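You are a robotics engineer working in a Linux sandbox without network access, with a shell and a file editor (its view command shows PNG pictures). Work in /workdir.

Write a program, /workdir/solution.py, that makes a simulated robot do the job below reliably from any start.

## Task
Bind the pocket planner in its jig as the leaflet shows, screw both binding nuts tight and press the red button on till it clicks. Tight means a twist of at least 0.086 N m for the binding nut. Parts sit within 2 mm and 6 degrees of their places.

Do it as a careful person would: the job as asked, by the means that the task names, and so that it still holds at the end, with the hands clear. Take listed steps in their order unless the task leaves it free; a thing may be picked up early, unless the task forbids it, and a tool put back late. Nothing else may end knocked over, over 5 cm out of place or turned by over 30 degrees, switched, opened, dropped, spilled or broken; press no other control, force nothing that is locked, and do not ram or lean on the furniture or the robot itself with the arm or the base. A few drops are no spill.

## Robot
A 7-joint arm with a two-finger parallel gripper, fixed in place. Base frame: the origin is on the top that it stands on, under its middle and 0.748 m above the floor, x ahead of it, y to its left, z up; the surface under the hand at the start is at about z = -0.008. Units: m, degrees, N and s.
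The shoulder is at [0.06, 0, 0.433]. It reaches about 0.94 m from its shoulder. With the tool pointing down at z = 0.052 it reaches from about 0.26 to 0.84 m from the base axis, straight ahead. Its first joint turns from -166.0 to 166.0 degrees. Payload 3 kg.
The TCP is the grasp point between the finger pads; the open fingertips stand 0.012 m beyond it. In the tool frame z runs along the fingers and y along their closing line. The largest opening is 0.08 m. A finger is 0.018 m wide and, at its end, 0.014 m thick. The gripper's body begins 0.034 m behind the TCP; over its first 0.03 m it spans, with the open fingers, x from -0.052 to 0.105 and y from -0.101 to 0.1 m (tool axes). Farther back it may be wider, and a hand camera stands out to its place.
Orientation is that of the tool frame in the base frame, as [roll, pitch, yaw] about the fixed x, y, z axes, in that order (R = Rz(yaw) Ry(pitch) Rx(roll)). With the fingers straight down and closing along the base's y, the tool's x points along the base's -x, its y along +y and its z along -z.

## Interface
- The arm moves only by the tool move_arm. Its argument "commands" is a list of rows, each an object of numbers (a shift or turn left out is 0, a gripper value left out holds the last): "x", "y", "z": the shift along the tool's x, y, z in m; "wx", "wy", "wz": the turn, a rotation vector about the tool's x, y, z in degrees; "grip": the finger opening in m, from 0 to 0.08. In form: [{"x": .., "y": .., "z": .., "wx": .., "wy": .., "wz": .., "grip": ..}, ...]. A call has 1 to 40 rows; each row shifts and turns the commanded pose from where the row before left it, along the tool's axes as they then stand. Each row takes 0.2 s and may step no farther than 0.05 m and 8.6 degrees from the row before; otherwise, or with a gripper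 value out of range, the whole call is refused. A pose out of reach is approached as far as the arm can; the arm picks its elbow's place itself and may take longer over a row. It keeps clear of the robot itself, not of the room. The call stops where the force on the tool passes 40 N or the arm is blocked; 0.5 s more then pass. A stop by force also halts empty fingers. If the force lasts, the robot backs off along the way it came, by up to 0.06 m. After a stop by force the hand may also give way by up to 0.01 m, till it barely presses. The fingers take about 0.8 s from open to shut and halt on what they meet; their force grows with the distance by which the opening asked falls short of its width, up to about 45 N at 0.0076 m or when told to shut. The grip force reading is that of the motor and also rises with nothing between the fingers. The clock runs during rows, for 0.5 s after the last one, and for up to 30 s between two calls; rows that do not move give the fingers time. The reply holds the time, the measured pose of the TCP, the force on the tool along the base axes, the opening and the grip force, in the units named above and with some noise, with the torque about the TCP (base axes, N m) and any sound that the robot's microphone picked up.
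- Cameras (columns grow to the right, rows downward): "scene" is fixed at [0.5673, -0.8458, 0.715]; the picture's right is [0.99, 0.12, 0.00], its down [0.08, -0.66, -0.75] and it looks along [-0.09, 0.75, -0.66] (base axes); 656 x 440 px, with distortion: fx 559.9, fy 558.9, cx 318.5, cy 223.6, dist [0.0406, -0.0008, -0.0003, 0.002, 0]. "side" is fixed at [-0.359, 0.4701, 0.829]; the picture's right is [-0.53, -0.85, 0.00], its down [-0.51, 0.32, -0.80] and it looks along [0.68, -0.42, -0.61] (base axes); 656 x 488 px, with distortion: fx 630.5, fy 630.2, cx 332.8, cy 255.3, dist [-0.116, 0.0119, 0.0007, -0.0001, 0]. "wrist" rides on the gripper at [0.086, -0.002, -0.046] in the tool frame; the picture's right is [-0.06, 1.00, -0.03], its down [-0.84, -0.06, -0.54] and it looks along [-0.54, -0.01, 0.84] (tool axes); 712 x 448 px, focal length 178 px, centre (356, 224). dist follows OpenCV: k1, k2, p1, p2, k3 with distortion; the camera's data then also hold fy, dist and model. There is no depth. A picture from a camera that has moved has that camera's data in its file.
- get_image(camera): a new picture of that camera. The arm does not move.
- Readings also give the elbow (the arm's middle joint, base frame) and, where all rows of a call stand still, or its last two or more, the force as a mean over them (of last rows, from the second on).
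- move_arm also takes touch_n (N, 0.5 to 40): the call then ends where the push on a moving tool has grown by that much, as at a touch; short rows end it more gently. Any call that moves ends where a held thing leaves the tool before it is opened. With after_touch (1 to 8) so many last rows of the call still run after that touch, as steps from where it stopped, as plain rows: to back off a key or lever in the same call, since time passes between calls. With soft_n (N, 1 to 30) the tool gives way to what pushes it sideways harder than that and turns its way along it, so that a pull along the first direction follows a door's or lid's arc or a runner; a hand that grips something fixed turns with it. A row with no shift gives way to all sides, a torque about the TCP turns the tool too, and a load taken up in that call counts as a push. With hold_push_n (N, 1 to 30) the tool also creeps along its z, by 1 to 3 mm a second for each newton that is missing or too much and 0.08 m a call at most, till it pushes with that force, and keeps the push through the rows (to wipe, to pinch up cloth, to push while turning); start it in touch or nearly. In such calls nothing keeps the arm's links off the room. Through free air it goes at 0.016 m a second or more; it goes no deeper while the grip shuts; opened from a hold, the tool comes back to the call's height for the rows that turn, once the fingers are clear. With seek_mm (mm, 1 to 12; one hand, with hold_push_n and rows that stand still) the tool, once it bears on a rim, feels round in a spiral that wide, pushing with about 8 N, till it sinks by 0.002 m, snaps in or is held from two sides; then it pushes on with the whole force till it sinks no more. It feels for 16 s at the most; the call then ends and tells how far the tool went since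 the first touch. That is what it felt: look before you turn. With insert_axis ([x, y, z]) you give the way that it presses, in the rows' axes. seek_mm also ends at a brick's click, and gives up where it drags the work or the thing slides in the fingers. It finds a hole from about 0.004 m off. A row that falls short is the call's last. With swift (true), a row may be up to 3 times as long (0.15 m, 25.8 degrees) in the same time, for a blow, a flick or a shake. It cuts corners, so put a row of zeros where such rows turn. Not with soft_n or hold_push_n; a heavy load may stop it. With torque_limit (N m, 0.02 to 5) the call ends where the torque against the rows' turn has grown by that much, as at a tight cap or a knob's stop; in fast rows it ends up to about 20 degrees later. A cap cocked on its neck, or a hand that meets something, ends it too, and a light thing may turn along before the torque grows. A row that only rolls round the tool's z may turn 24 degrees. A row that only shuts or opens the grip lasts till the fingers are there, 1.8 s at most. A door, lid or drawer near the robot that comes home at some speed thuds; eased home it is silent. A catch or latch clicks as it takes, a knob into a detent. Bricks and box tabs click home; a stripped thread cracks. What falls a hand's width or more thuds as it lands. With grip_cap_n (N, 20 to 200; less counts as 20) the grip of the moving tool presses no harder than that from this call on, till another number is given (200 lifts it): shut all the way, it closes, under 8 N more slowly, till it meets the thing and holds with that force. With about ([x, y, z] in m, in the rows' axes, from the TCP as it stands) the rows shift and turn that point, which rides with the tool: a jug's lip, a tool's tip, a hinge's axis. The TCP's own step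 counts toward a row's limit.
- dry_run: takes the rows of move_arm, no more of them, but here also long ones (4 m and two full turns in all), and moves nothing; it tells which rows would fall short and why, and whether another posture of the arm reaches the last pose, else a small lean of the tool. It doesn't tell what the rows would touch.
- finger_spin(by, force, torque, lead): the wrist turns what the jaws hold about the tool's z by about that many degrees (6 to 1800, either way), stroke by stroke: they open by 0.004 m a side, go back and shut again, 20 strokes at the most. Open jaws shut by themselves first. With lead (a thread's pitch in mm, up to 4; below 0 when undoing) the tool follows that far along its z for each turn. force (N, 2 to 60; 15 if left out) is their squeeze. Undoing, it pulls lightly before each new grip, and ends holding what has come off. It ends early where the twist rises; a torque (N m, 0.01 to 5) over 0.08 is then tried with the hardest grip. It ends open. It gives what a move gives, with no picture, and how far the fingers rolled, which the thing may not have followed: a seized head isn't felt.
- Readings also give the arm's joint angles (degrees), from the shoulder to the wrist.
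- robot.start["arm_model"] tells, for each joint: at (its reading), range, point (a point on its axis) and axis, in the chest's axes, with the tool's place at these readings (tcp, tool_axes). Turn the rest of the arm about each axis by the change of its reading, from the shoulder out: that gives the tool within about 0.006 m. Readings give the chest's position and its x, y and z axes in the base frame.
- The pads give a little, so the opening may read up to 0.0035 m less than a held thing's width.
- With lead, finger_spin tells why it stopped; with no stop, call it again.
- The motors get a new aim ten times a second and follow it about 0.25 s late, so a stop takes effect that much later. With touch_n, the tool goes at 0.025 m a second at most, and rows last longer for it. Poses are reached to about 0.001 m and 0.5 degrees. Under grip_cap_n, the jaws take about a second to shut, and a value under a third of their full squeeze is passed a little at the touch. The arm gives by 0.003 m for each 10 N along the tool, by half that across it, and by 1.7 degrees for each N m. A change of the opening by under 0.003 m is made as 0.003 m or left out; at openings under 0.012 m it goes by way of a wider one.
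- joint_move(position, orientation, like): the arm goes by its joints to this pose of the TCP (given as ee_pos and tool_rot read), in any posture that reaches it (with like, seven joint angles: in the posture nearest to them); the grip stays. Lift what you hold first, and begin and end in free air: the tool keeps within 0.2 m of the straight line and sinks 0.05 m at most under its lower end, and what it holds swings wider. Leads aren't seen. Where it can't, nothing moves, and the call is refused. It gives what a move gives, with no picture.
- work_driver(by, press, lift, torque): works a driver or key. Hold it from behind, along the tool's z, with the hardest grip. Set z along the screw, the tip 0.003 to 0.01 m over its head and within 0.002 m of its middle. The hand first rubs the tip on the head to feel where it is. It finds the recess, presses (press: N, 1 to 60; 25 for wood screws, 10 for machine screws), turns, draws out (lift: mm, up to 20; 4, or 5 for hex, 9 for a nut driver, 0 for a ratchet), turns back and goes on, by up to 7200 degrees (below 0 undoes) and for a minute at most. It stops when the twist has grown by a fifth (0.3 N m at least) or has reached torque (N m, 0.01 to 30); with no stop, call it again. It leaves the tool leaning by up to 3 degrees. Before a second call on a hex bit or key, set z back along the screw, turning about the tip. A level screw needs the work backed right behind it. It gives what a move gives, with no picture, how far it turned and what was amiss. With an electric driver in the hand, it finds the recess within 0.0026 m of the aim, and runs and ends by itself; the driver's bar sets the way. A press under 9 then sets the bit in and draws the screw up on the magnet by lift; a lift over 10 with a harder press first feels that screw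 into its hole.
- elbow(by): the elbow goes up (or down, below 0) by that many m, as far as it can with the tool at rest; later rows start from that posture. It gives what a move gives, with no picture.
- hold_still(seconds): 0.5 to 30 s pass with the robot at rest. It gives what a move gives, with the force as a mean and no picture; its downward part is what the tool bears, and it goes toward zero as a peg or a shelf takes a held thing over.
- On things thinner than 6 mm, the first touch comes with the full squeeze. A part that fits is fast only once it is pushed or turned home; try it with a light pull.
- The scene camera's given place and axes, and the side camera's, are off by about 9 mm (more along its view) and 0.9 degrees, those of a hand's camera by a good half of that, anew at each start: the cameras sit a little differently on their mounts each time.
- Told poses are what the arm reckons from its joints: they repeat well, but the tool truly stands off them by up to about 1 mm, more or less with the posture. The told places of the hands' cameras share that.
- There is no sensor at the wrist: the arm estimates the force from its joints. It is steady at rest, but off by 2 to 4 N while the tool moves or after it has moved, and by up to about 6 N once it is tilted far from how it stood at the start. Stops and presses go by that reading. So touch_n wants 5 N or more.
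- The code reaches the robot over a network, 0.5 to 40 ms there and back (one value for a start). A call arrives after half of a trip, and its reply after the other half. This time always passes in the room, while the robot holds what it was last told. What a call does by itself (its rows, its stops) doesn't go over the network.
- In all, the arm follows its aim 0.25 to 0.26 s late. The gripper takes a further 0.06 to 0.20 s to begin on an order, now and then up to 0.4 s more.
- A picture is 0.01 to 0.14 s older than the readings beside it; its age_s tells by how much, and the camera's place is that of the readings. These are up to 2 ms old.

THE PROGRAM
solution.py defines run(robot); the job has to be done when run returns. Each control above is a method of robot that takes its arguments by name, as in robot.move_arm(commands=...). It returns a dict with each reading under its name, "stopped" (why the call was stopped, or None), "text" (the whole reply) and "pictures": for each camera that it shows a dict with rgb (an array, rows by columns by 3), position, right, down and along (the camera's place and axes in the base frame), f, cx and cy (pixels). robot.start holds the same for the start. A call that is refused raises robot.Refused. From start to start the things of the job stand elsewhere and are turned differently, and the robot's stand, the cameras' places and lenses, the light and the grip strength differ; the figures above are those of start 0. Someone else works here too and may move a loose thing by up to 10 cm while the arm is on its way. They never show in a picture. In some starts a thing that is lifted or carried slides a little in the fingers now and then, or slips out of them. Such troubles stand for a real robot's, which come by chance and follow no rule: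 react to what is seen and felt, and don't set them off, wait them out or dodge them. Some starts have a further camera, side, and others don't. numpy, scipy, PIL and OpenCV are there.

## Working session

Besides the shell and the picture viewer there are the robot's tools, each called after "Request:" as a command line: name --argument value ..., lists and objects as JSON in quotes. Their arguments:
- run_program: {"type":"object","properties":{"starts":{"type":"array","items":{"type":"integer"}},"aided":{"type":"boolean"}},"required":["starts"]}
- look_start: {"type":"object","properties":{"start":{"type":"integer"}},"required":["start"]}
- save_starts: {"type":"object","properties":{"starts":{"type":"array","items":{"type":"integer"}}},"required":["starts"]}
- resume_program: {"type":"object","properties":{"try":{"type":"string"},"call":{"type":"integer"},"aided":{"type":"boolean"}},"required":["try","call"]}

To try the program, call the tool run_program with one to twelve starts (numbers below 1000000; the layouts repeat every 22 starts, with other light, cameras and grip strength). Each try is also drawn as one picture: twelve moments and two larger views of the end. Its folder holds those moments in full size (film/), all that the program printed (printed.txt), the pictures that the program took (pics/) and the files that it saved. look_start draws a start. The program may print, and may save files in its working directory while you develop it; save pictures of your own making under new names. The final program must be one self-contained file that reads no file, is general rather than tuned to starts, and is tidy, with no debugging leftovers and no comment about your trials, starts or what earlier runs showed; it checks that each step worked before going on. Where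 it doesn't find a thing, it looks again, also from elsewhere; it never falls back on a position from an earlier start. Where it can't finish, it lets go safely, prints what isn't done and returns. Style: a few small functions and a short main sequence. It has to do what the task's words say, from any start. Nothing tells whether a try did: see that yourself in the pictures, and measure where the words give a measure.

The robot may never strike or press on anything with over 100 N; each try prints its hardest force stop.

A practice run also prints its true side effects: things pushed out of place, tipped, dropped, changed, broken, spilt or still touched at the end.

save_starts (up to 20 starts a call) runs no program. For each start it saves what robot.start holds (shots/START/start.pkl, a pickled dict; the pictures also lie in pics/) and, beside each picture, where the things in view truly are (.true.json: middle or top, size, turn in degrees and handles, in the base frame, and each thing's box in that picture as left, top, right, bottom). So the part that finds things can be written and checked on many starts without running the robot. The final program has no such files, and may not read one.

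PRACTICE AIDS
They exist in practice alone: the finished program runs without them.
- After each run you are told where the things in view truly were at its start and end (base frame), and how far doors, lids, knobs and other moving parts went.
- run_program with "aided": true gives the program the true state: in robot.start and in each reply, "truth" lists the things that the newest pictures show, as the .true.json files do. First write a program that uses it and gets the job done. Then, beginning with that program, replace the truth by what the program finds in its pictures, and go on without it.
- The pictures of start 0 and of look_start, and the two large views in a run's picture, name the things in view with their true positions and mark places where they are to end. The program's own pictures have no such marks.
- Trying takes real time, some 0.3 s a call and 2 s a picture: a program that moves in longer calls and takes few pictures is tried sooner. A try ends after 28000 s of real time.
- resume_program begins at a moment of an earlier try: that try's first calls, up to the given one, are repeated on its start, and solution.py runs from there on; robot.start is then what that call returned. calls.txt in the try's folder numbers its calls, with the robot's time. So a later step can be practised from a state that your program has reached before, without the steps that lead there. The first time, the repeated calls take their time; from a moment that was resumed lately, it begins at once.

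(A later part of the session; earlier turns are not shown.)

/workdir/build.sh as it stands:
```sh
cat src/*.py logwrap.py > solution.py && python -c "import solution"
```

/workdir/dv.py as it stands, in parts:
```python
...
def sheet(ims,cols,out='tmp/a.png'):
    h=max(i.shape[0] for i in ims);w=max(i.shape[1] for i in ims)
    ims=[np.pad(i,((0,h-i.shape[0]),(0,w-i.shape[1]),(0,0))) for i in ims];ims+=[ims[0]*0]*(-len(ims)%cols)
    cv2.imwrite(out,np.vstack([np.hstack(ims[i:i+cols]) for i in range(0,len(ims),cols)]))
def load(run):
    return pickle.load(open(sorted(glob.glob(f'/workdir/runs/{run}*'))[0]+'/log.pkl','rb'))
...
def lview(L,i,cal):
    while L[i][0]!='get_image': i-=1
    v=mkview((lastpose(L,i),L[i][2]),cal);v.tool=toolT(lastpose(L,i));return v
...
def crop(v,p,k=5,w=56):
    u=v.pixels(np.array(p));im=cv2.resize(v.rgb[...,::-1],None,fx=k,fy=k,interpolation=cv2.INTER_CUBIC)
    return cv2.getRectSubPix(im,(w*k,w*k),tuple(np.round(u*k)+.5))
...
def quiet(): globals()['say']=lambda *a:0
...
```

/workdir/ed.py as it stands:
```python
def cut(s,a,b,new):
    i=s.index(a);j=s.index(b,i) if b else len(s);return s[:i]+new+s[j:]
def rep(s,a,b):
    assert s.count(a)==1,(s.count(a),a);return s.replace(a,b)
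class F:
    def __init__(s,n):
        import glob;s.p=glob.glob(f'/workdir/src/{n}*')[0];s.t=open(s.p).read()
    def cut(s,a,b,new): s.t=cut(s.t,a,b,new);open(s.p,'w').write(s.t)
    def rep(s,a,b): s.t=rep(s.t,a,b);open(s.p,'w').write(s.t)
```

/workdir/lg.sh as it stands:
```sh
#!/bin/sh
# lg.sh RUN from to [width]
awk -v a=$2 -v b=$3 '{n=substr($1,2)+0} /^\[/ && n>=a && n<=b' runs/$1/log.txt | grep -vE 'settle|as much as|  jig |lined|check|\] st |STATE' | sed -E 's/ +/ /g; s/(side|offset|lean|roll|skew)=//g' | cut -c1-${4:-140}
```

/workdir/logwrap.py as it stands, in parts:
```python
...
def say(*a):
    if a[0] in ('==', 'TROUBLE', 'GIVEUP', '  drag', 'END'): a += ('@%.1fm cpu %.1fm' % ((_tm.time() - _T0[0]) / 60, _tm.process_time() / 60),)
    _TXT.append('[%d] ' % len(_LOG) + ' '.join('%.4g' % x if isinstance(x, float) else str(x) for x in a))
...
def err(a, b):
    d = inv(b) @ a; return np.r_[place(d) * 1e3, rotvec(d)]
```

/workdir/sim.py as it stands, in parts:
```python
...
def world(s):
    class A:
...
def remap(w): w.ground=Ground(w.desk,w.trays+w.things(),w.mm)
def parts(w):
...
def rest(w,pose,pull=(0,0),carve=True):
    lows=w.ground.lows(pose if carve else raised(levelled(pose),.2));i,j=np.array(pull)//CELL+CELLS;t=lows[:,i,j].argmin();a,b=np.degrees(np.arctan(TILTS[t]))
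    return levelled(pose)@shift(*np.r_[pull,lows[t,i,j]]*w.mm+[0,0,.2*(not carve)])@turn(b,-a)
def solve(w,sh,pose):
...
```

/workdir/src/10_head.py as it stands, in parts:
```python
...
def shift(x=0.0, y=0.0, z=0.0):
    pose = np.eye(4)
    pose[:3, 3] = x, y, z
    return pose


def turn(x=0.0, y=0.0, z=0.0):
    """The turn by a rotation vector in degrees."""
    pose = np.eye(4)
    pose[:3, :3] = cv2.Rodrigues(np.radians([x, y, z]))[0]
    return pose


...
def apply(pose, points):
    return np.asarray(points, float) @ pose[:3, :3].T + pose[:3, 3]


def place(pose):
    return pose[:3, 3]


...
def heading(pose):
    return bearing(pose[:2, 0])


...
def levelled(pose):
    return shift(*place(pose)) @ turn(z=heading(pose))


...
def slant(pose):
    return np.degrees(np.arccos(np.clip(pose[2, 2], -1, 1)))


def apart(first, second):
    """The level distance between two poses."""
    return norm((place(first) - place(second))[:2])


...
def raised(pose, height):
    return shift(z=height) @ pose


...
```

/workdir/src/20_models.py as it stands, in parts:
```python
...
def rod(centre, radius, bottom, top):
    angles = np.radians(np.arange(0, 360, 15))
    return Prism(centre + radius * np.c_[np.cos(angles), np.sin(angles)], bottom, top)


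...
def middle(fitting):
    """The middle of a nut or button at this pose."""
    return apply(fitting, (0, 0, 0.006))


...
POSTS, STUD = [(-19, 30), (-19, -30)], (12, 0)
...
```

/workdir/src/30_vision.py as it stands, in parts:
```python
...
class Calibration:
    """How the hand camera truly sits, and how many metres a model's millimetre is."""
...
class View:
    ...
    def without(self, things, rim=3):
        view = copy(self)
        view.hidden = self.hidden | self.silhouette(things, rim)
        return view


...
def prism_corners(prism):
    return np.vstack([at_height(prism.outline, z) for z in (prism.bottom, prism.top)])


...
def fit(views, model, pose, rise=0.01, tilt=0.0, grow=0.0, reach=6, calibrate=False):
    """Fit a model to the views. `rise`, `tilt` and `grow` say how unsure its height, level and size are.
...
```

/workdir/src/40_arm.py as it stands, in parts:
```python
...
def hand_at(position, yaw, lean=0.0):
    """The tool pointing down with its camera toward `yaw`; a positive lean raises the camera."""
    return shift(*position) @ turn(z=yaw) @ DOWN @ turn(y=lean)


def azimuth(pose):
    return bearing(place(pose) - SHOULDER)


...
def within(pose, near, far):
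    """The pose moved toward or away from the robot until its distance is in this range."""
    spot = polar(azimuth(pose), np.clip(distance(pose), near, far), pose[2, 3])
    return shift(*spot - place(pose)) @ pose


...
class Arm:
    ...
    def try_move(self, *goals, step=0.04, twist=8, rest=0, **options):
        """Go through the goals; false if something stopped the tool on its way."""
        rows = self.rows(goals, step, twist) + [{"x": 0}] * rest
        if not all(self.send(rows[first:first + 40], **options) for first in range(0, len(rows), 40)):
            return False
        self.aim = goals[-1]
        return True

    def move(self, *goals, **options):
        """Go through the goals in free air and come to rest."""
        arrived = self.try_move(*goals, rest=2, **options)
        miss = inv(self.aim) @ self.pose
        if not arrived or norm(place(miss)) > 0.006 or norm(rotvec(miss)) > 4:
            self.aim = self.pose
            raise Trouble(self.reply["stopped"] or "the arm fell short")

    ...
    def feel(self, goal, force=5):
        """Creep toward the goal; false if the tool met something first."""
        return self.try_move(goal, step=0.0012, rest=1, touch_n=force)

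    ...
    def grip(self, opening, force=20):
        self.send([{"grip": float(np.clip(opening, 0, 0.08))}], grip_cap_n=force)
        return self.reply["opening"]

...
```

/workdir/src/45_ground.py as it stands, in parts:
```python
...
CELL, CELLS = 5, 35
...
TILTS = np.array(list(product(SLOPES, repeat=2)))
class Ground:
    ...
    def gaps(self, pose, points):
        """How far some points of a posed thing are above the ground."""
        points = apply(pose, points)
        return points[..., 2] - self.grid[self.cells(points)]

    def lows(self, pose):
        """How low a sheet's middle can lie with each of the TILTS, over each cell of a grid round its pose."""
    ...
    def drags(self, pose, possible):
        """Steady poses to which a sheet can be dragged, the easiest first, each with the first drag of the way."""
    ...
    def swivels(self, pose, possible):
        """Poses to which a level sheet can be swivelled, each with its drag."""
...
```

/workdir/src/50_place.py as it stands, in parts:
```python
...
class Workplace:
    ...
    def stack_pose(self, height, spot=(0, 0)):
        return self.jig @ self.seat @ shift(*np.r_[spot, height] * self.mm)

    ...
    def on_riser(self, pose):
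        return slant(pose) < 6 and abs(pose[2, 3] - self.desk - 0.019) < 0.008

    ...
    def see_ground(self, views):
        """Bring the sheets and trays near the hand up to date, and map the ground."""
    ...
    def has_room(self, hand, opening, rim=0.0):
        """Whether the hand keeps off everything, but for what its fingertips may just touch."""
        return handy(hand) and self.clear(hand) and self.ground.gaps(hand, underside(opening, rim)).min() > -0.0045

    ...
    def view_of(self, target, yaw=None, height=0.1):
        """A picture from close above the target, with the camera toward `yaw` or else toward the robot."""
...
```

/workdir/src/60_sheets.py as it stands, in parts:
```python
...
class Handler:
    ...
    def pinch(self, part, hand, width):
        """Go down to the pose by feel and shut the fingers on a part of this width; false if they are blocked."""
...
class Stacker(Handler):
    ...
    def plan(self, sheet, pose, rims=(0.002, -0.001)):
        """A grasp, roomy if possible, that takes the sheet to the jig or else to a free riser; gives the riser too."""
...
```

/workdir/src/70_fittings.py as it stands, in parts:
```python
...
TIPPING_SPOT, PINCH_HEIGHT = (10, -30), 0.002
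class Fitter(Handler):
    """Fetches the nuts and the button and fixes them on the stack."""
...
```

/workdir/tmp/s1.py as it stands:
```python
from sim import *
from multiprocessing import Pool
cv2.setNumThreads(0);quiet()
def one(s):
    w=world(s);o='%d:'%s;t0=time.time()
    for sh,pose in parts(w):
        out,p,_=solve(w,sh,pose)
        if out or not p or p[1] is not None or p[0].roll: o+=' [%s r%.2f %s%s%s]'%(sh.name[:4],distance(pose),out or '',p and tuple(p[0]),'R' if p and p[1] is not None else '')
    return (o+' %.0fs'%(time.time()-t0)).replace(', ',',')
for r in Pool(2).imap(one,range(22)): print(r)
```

```bash
cd /workdir && ls -la runs/035_start4/log.pkl; cat > tmp/a.py <<'E'
from dv import *
L=load('035_start4')
for i in range(1083,1092):
    n,k,o=L[i]
    print(i,n,len(k.get('commands',[])),o.get('ee_pos'),o.get('tool_rot'),o.get('ft_force'),o.get('wrist_torque'),o.get('joint angles'),o.get('stopped'))
print(L[1089][2]['text'][-300:])
print([ (t['name'],t['centre'],t.get('turn')) for t in L[1088][2]['truth'] if norm(np.array(t['centre'])-L[1089][2]['ee_pos'])<.15])
st=eval([l for l in open(f'runs/035_start4/log.txt') if '] st ' in l][0].split('] st ')[1])
c=Calibration();c.mount=np.array(st[3]);c.mm=st[4]
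sheet([lview(L,i,c).rgb[...,::-1] for i in (1081,1088,1181,1188)],2)
pickle.dump({i:L[i] for i in list(range(1078,1092))+list(range(1176,1230))+list(range(2744,2900))},open('tmp/L4.pkl','wb'))
E
PYTHONPATH=$PYTHONPATH:. python3 tmp/a.py
```

```text
-rw-r--r-- 1 agent agent 549265124 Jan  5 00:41 runs/035_start4/log.pkl
1083 dry_run 13 None None None None None None
1084 move_arm 3 [0.5805, 0.3329, 0.1801] [179.8, -11.9, -147.4] [-0.6, -0.6, 0.5] [0.14, -0.23, 0.15] [32.3, 37.5, 0.2, 100.9, 0.1, 53.5, -0.1] None
1085 joint_move 0 [0.5699, 0.3542, 0.1803] [-173.9, 2.3, -93.5] [0.7, 2.3, -0.1] [-0.36, -0.07, 0.06] [35.1, 31.9, -0.2, 116.0, -4.2, 26.0, -47.8] None
1086 move_arm 9 [0.5705, 0.3534, 0.0531] [-174.1, 2.2, -93.7] [0.0, 1.9, 1.0] [-0.32, -0.19, 0.06] [35.1, 49.4, -0.6, 109.0, -5.6, 15.7, -46.2] None
1087 move_arm 1 [0.5705, 0.3534, 0.0531] [-174.1, 2.2, -93.7] [0.0, 1.9, 1.0] [-0.32, -0.2, 0.06] [35.1, 49.4, -0.6, 109.0, -5.6, 15.7, -46.2] None
1088 get_image 0 None None None None None None
1089 move_arm 6 [0.5732, 0.3537, 0.0279] [-174.7, 1.8, -93.5] [-3.9, -2.0, 18.2] [-0.43, 0.7, 0.31] [34.7, 53.4, -0.3, 105.7, -5.8, 15.8, -46.4] None
1090 hold_still 0 [0.5732, 0.3538, 0.0279] [-174.7, 1.8, -93.4] [-3.7, -1.9, 18.2] [-0.43, 0.71, 0.34] [34.7, 53.4, -0.3, 105.6, -5.8, 15.8, -46.5] None
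1091 hold_still 0 [0.5732, 0.3538, 0.0279] [-174.7, 1.8, -93.4] [-3.7, -1.9, 18.2] [-0.42, 0.7, 0.35] [34.7, 53.4, -0.3, 105.6, -5.9, 15.8, -46.5] None
ngles: [34.7, 53.4, -0.3, 105.7, -5.8, 15.8, -46.4]
elbow: [0.3091, 0.1721, 0.5549]
joints allow a turn about the tool's z of: [210.0, -200.0]
chest position: [-0.0001, -0.0001, 0.4332]
chest axes: [[1.0, 0.0, 0.0003], [0.0, 1.0, 0.0002], [-0.0003, -0.0002, 1.0]]
stops so far: 5, the hardest at 40 N
[('binding jig', [0.464, 0.395, 0.008], None), ('back cover', [0.464, 0.394, 0.042], None), ('page block', [0.464, 0.395, 0.028], None), ('pink divider', [0.464, 0.39, 0.025], None), ('purple divider', [0.573, 0.307, -0.002], None), ('green divider', [0.704, 0.284, 0.007], None), ('orange divider', [0.691, 0.421, 0.007], None), ('binding nut', [0.551, 0.246, -0.004], None)]
```

View /workdir/tmp/a.png

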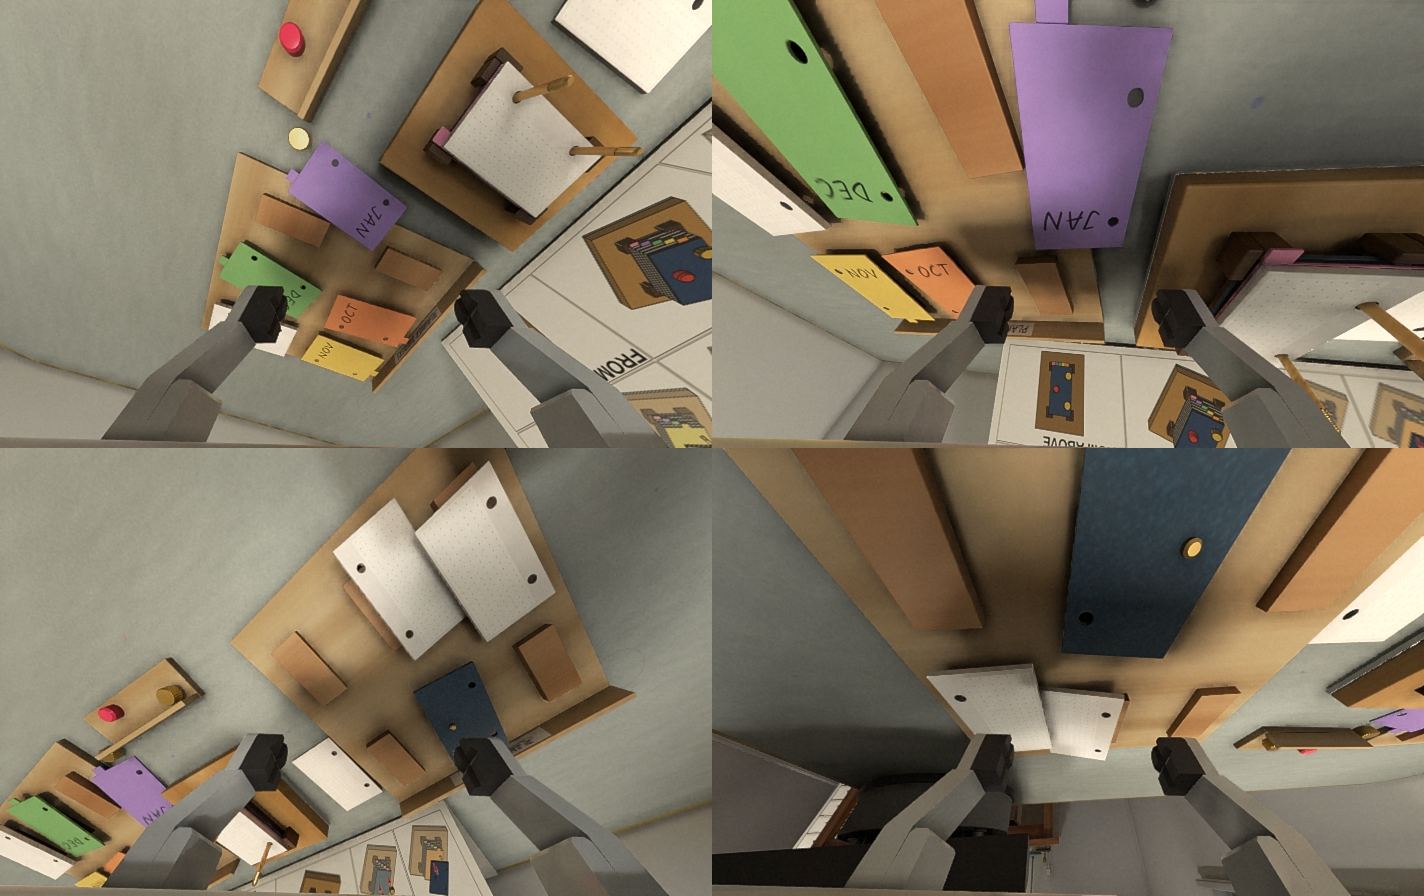

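```bash
cd /workdir && python3 - <<'E'
from ed import F
f=F('45')
f.rep("""        tilt = (lows + (TILTS @ press)[:, None, None]).argmin(0)
""","""        pressed = lows + (TILTS / np.hypot(1, TILTS) @ press)[:, None, None]
        tilt, height = pressed.argmin(0), pressed.min(0)
""")
f.rep("""            climb = lows[tilt, (i + way[0]) % len(i), (j + way[1]) % len(j)] - lows[tilt, i, j]
            catches = climb > CELL * np.maximum(TILTS[tilt] @ way, 0) + 2
            risk = 6 * cv2.blur(catches.astype(float), (3, 3)) + 4 * norm(TILTS[tilt], axis=2) + norm(press) / 150
            yield (press, way), np.where(catches, np.inf, norm(way) + risk)
""","""            ahead = (i + way[0]) % len(i), (j + way[1]) % len(j)
            catches = lows[(tilt, *ahead)] - lows[tilt, i, j] > CELL * np.maximum(TILTS[tilt] @ way, 0) + 2
            risk = 6 * cv2.blur(catches.astype(float), (3, 3)) + 4 * norm(TILTS[tilt], axis=2) + norm(press) / 150
            yield (press, way), np.where(catches, np.inf, norm(way) + risk + np.maximum(height - height[ahead] - 3, 0))
""")
f=F('60')
f.rep("""        self.arm.move(hand @ shift(z=-0.012), step=0.01)
        self.arm.feel(hand)
""","""        if self.arm.try_move(hand @ shift(z=-0.012), step=0.005, rest=2, touch_n=9):
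            self.arm.feel(hand)
""")
f.rep("chain(work.ground.swivels(pose, possible), work.ground.drags(pose, possible)):","chain(work.ground.swivels(pose, possible), islice(work.ground.drags(pose, possible), 400)):")
F('10').rep("chain, product","chain, islice, product")
E
cat > tmp/mc.py <<'E'
from sim import *
from multiprocessing import Pool
cv2.setNumThreads(0);quiet()
def cases(s,seed=0):
    w=world(s);rng=np.random.default_rng(s+100*seed)
    for k,(sh,pose) in enumerate(parts(w)):
        t=rng.random();d=(heading(w.jig)-heading(pose)+180)%360-180
        p=shift(*(place(pose)*(1-t)+place(w.jig)*t+np.r_[rng.normal(0,.008,2),0]))@turn(z=heading(pose)+t*d+rng.normal(0,5))
        if apart(p,w.jig)<.06: continue
        yield w,k,sh,rest(w,p,carve=False)
def one(s):
    R=[]
    for w,k,sh,p in cases(s):
        t0=time.time();out,pl,_=solve(w,sh,p);R.append((s,k,len(out),bool(pl),round(time.time()-t0),round(slant(p))))
    return R
if __name__=='__main__':
    R=sum(Pool(2).map(one,range(22),1),[]);A=np.array(R)
    print(len(A),'ok',A[:,3].sum(),'drags',np.bincount(A[A[:,3]==1,2]),'time',A[:,4].sum(),A[:,4].max())
    print([r for r in R if not r[3]])
E
export PYTHONPATH=$PYTHONPATH:.; time python3 tmp/s1.py; time timeout 500 python3 tmp/mc.py
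```

```text
0: 0s
1: 0s
2: [purp r0.18 (-90,42,35,0)R] [page r0.23 (-90,0,0,4)] 0s
3: 0s
4: [purp r0.63 (-90,-23,-20,4)] [page r0.79 (-90,-12,0,4)] [yell r0.83 [((0,0),(0,25),0),((0,-38),(0,30),0)](-90,23,20,-4)] 4s
5: [oran r0.80 [((0,0),(0,0),-20)](-90,23,20,0)] 0s
6: [purp r0.23 (90,0,0,-4)] 0s
7: [page r0.23 (-90,0,0,4)] 0s
8: 0s
9: 0s
10: 0s
11: [page r0.53 (-90,42,20,-4)R] 0s
12: [page r0.79 (-90,0,0,4)] [yell r0.82 [((0,0),(0,0),35)](-90,23,20,0)] [page r0.19 [((0,0),(0,0),-20)](-90,42,35,0)R] 0s
13: [yell r0.80 (-90,-23,-10,4)] 0s
14: 0s
15: 0s
16: 0s
17: [back r0.26 (-90,0,0,4)] 0s
18: [gree r0.72 (-90,42,35,4)R] [page r0.79 (-90,0,0,4)] [oran r0.78 (-90,0,0,4)] 0s
19: 0s
20: [page r0.22 (-90,0,0,-4)] 0s
21: 0s
192 ok 192 drags [149  37   5   1] time 82 12
[]
real	0m4.758s
user	0m6.278s
sys	0m1.054s

real	0m47.364s
user	1m26.964s
sys	0m4.740s
```

```bash
cd /workdir && ./lg.sh 035_start13 1603 1870 130 | grep -v 'fitting\|tray' | head -50; cat > tmp/a.py <<'E'
from dv import *
L=load('035_start13')
st=eval([l for l in open(f'runs/035_start13/log.txt') if '] st ' in l][0].split('] st ')[1])
c=Calibration();c.mount=np.array(st[3]);c.mm=st[4]
I=[];
for l in open('runs/035_start13/log.txt'):
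    if ' found ' in l and int(l[1:l.index(']')])>1603:
        p=np.array(l.split('[')[2].split(']')[0].split(),float)/1e3;I.append(crop(lview(L,int(l[1:l.index(']')])-1,c),p,3,90))
sheet(I[:8],4)
E
PYTHONPATH=$PYTHONPATH:. python3 tmp/a.py
```

```text
[1603] sits [1.79 1.08 2.86] 0.4412 0.2988
[1603] == button
[1610] found [554.24 97.11 -1.29] 0 8.315
[1612] plan 3 -90 0 -1.388e-14
[1620] floor True -0.3142
[1625] goal -90 8.538e-07
[1626] DROP [ 24.37 -33.65 72.4 ]
[1626] TROUBLE dropped
[1632] sits [1.44 0.54 2.73] 0.3636 0.2811
[1632] == button
[1645] found [563.77 138.59 -2.91] 90 6.69
[1647] plan -3 -45.66 10 3.948
[1655] floor True 17.04
[1663] found [563.23 138.44 -2.26] 90 7.336
[1665] plan -3 -43.44 10 -0.05209
[1671] floor True 10.11
[1679] found [563.19 138.48 -1.95] 90 7.65
[1679] TROUBLE there is no room for the fingers
[1687] sits [1.93 0.89 2.6 ] 0.4118 0.3342
[1687] == button
[1694] found [562.9 138.03 -2.14] 90 7.463
[1696] plan -1 -46.85 10 3.948
[1702] floor True 16.57
[1710] found [562.85 138.36 -1.03] 90 8.569
[1712] plan -3 -44.98 10 -0.05209
[1718] floor True 8.774
[1726] found [562.98 138.65 -2.14] 90 7.456
[1726] TROUBLE there is no room for the fingers
[1734] sits [1.75 0.75 2.55] 0.4286 0.3222
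[1734] == button
[1741] found [562.99 138.18 -0.85] 90 8.749
[1743] plan -1 -44.66 10 3.948
[1751] floor True 15.88
[1759] found [563.1 138.43 -2.59] 90 7.014
[1761] plan -3 -44.42 10 -0.05209
[1767] floor True 10.13
[1775] found [563.66 138.71 -2.64] 90 6.958
[1775] TROUBLE there is no room for the fingers
[1783] sits [1.53 0.82 3.17] 0.3529 0.2911
[1783] == button
[1790] found [563.07 138.16 -1.4 ] 90 8.204
[1792] plan -1 -47.88 20 3.897
[1798] floor True 6.523
[1806] found [562.7 138.28 -1.46] 90 8.141
[1806] TROUBLE there is no room for the fingers
[1814] sits [ 0.53 -1.19 2.71] 0.303 0.3765
[1814] == button
[1821] found [563.01 138.34 -1.38] 90 8.216
[1823] plan -1 -45.62 10 3.948
[1831] floor True 15.72
```

View /workdir/tmp/a.png

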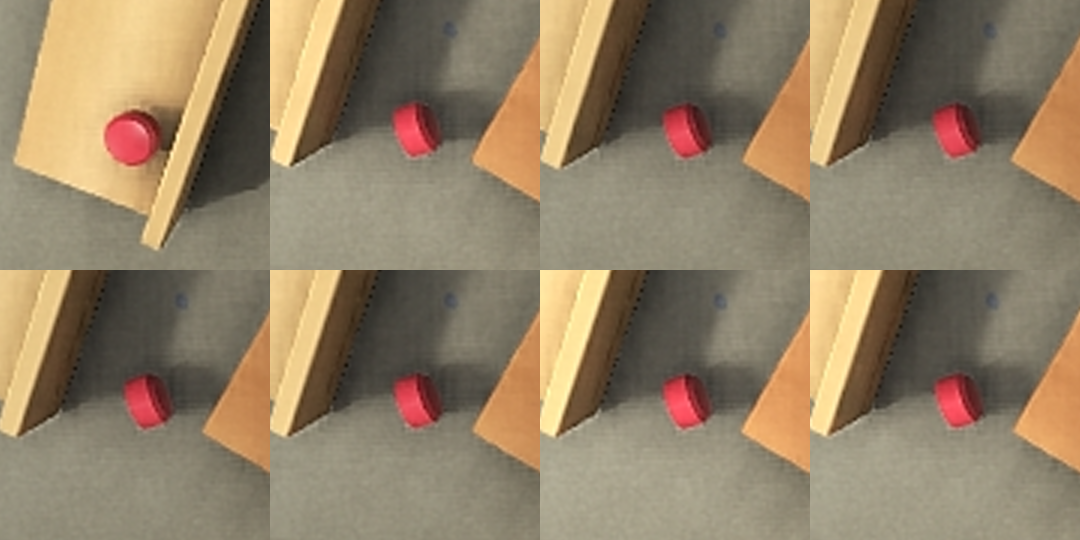

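```bash
cd /workdir && python3 - <<'E'
from ed import F
f=F('70')
f.cut("        for lean, offset, skew, flip in product(leans","            hand = hand_at([*middle","""        ways = product(leans, (0, 0.004, -0.004, 0.0065, -0.0065), sorted([*range(-75, 90, 15), 88], key=abs), (0, 180))
        for lean, offset, skew, flip in sorted(ways, key=lambda way: (abs(way[1]) > 0.005, lying * min(way[2] % 90, -way[2] % 90))):
""")
f.rep("""        leans = [tip + rest + short for rest, short in product((0, -90, 90), (0, -10, -18))]
""","""        skewed = abs(held[1, 2]) > 0.2
        leans = [tip + rest + short for rest, short in product((-90, 90) if skewed else (0, -90, 90), (0, -10, -18))]
""")
f.rep("self.pinch(part, hand, 16.5)","self.pinch(part, hand, 5, 21)")
f.cut("        across = shift(*place(within(spot","        seen = see_fittings","""        views = work.two_views(spot)
""")
f=F('60')
f.rep("def pinch(self, part, hand, width):","def pinch(self, part, hand, narrowest, widest):")
f.rep("on a part of this width; false","on a part; false")
f.rep("        if abs(self.arm.grip(0) / self.work.mm / width - 1) > 0.2:","        if not narrowest < self.arm.grip(0) / self.work.mm < widest:")
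f.rep("self.arm.grip(width * self.work.mm)","self.arm.grip(widest * self.work.mm)")
f.rep("grasp), 58):","grasp), 46, 64):")
f.rep("""                        work.see_ground([view.without([(sheet.model, pose)])])
                        return pose
""","""                        return self.measure(view, sheet, pose)
""")
f.rep("    def find(self, sheet):",'''    def measure(self, view, sheet, pose):
        """Map the ground round a sheet; gives its pose, from two more views if it has left its riser."""
        views = [view]
        if not self.work.on_riser(pose):
            views = self.work.two_views(pose) + views
            guesses = [pose] + [raised(levelled(pose), z) for z in (0, -0.006, 0.006)]
            before, pose = pose, max((fit(views, sheet.model, guess, tilt=15, reach=8) for guess in guesses), key=quality).pose
            say('    measure', err(pose, before))
        self.work.see_ground([view.without([(sheet.model, pose)]) for view in views])
        return pose

    def find(self, sheet):''')
f=F('50')
f.t=f.t.rstrip('\n')+'''

    def two_views(self, spot):
        """Pictures from either side of a spot."""
        across = shift(*place(within(spot, 0.22, 0.8))) @ turn(z=azimuth(spot))
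        height = self.desk + (0.15 if apart(spot, self.jig) < 0.1 else 0.1) - spot[2, 3]
        return [self.view_of(across @ shift(y=y), height=height) for y in (-0.04, 0.04)]


'''
open(f.p,'w').write(f.t)
E
sh build.sh; python3 lint.py
cat > tmp/mf.py <<'E'
from sim import *
from multiprocessing import Pool
cv2.setNumThreads(0);quiet()
def one(s):
    w=world(s);[0 for _ in parts(w)];rng=np.random.default_rng(s);R=[];w.loose=[]
    while len(R)<30:
        w.fitted=POSTS[:rng.integers(3)];remap(w);spot=(POSTS+[STUD])[len(w.fitted)]
        a=apply(w.trays[2][1],(rng.uniform(-.05,.05),0,0));t=rng.uniform(0,1.2);c=a*(1-t)+t*place(w.stack_pose(0,spot))+np.r_[rng.normal(0,.015,2),0]
        kind=rng.integers(3);p=shift(c[0],c[1],0)@turn(z=rng.uniform(0,360))@turn(x=90*kind)@shift(z=-.006)
        P=np.vstack([prism_corners(rod((0,0),r,0,11)) for r in (4,8.3)])*w.mm
        H=(apply(p,P)[:,2]-w.ground.gaps(p,P))
        if np.ptp(H)>.001: continue
        p=raised(p,-w.ground.gaps(p,P).min());f=Fitter(w);t0=time.time()
        try: hand,_=f.plan(p,spot);ok=max(r for r in (3,1,-1,-3) if w.has_room(raised(hand,-PINCH_HEIGHT),f.opening,r/1e3))
        except Trouble: ok=-9
        R.append((s,kind,ok,*(apply(inv(w.jig),middle(p))/w.mm).round(),round(time.time()-t0)))
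    return R
A=np.array(sum(Pool(2).map(one,range(22),1),[])).astype(int)
for k in range(3): print(k,dict(zip(*map(np.ndarray.tolist,np.unique(A[A[:,1]==k,2],return_counts=True)))))
print(A[A[:,2]<0].tolist(),A[:,-1].max())
E
time PYTHONPATH=$PYTHONPATH:. timeout 500 python3 tmp/mf.py
```

```text
unused truth_now
no attr Handler see_held 1101
0 {-9: 6, -3: 3, -1: 9, 1: 5, 3: 208}
1 {-9: 2, -3: 1, -1: 9, 1: 15, 3: 181}
2 {-9: 3, -3: 1, -1: 3, 1: 7, 3: 207}
[[0, 2, -1, -50, 63, -3, 0], [0, 0, -1, -1, 69, -2, 0], [1, 0, -3, -15, -90, -22, 0], [2, 0, -9, 3, -89, -22, 0], [5, 0, -1, -49, 48, -2, 0], [6, 1, -1, -32, -92, -20, 0], [6, 2, -9, 46, -91, -23, 0], [6, 1, -9, 23, -95, -20, 0], [6, 0, -1, -24, -93, -22, 0], [6, 0, -3, 13, -94, -22, 0], [6, 1, -1, -9, -99, -20, 0], [6, 1, -1, -42, -102, -20, 0], [7, 0, -1, 38, -26, -2, 0], [9, 1, -1, -31, -98, -20, 0], [9, 0, -1, -54, -93, -22, 0], [9, 0, -1, -37, -95, -22, 0], [9, 2, -1, -37, -100, -23, 0], [11, 0, -9, -37, 91, -22, 0], [11, 1, -9, 34, -90, -20, 0], [11, 1, -3, 43, -100, -20, 0], [14, 2, -3, -72, 8, -24, 0], [14, 2, -1, -26, -111, -24, 0], [15, 0, -3, -2, 59, -2, 0], [15, 2, -9, -15, 65, -3, 0], [16, 1, -1, -14, -90, -20, 0], [16, 0, -9, -16, -89, -22, 0], [16, 0, -9, -31, -92, -22, 0], [16, 0, -1, 18, -106, -22, 0], [16, 0, -9, -34, -91, -22, 0], [16, 0, -1, -6, -104, -22, 0], [16, 1, -1, -8, -101, -20, 0], [17, 0, -1, -38, 18, -2, 0], [17, 0, -9, 9, -89, -22, 0], [17, 1, -1, 64, -83, -20, 0], [17, 2, -9, 0, 58, -3, 0], [19, 1, -1, 41, -89, -20, 0], [19, 1, -1, 39, -96, -20, 0]] 0
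real	0m20.471s
user	0m34.247s
sys	0m4.342s
```

```bash
cd /workdir; df -h . | tail -1; du -sh runs
```

```text
/dev/vda        252G   11G   71G  14% /
9.1G	runs
```

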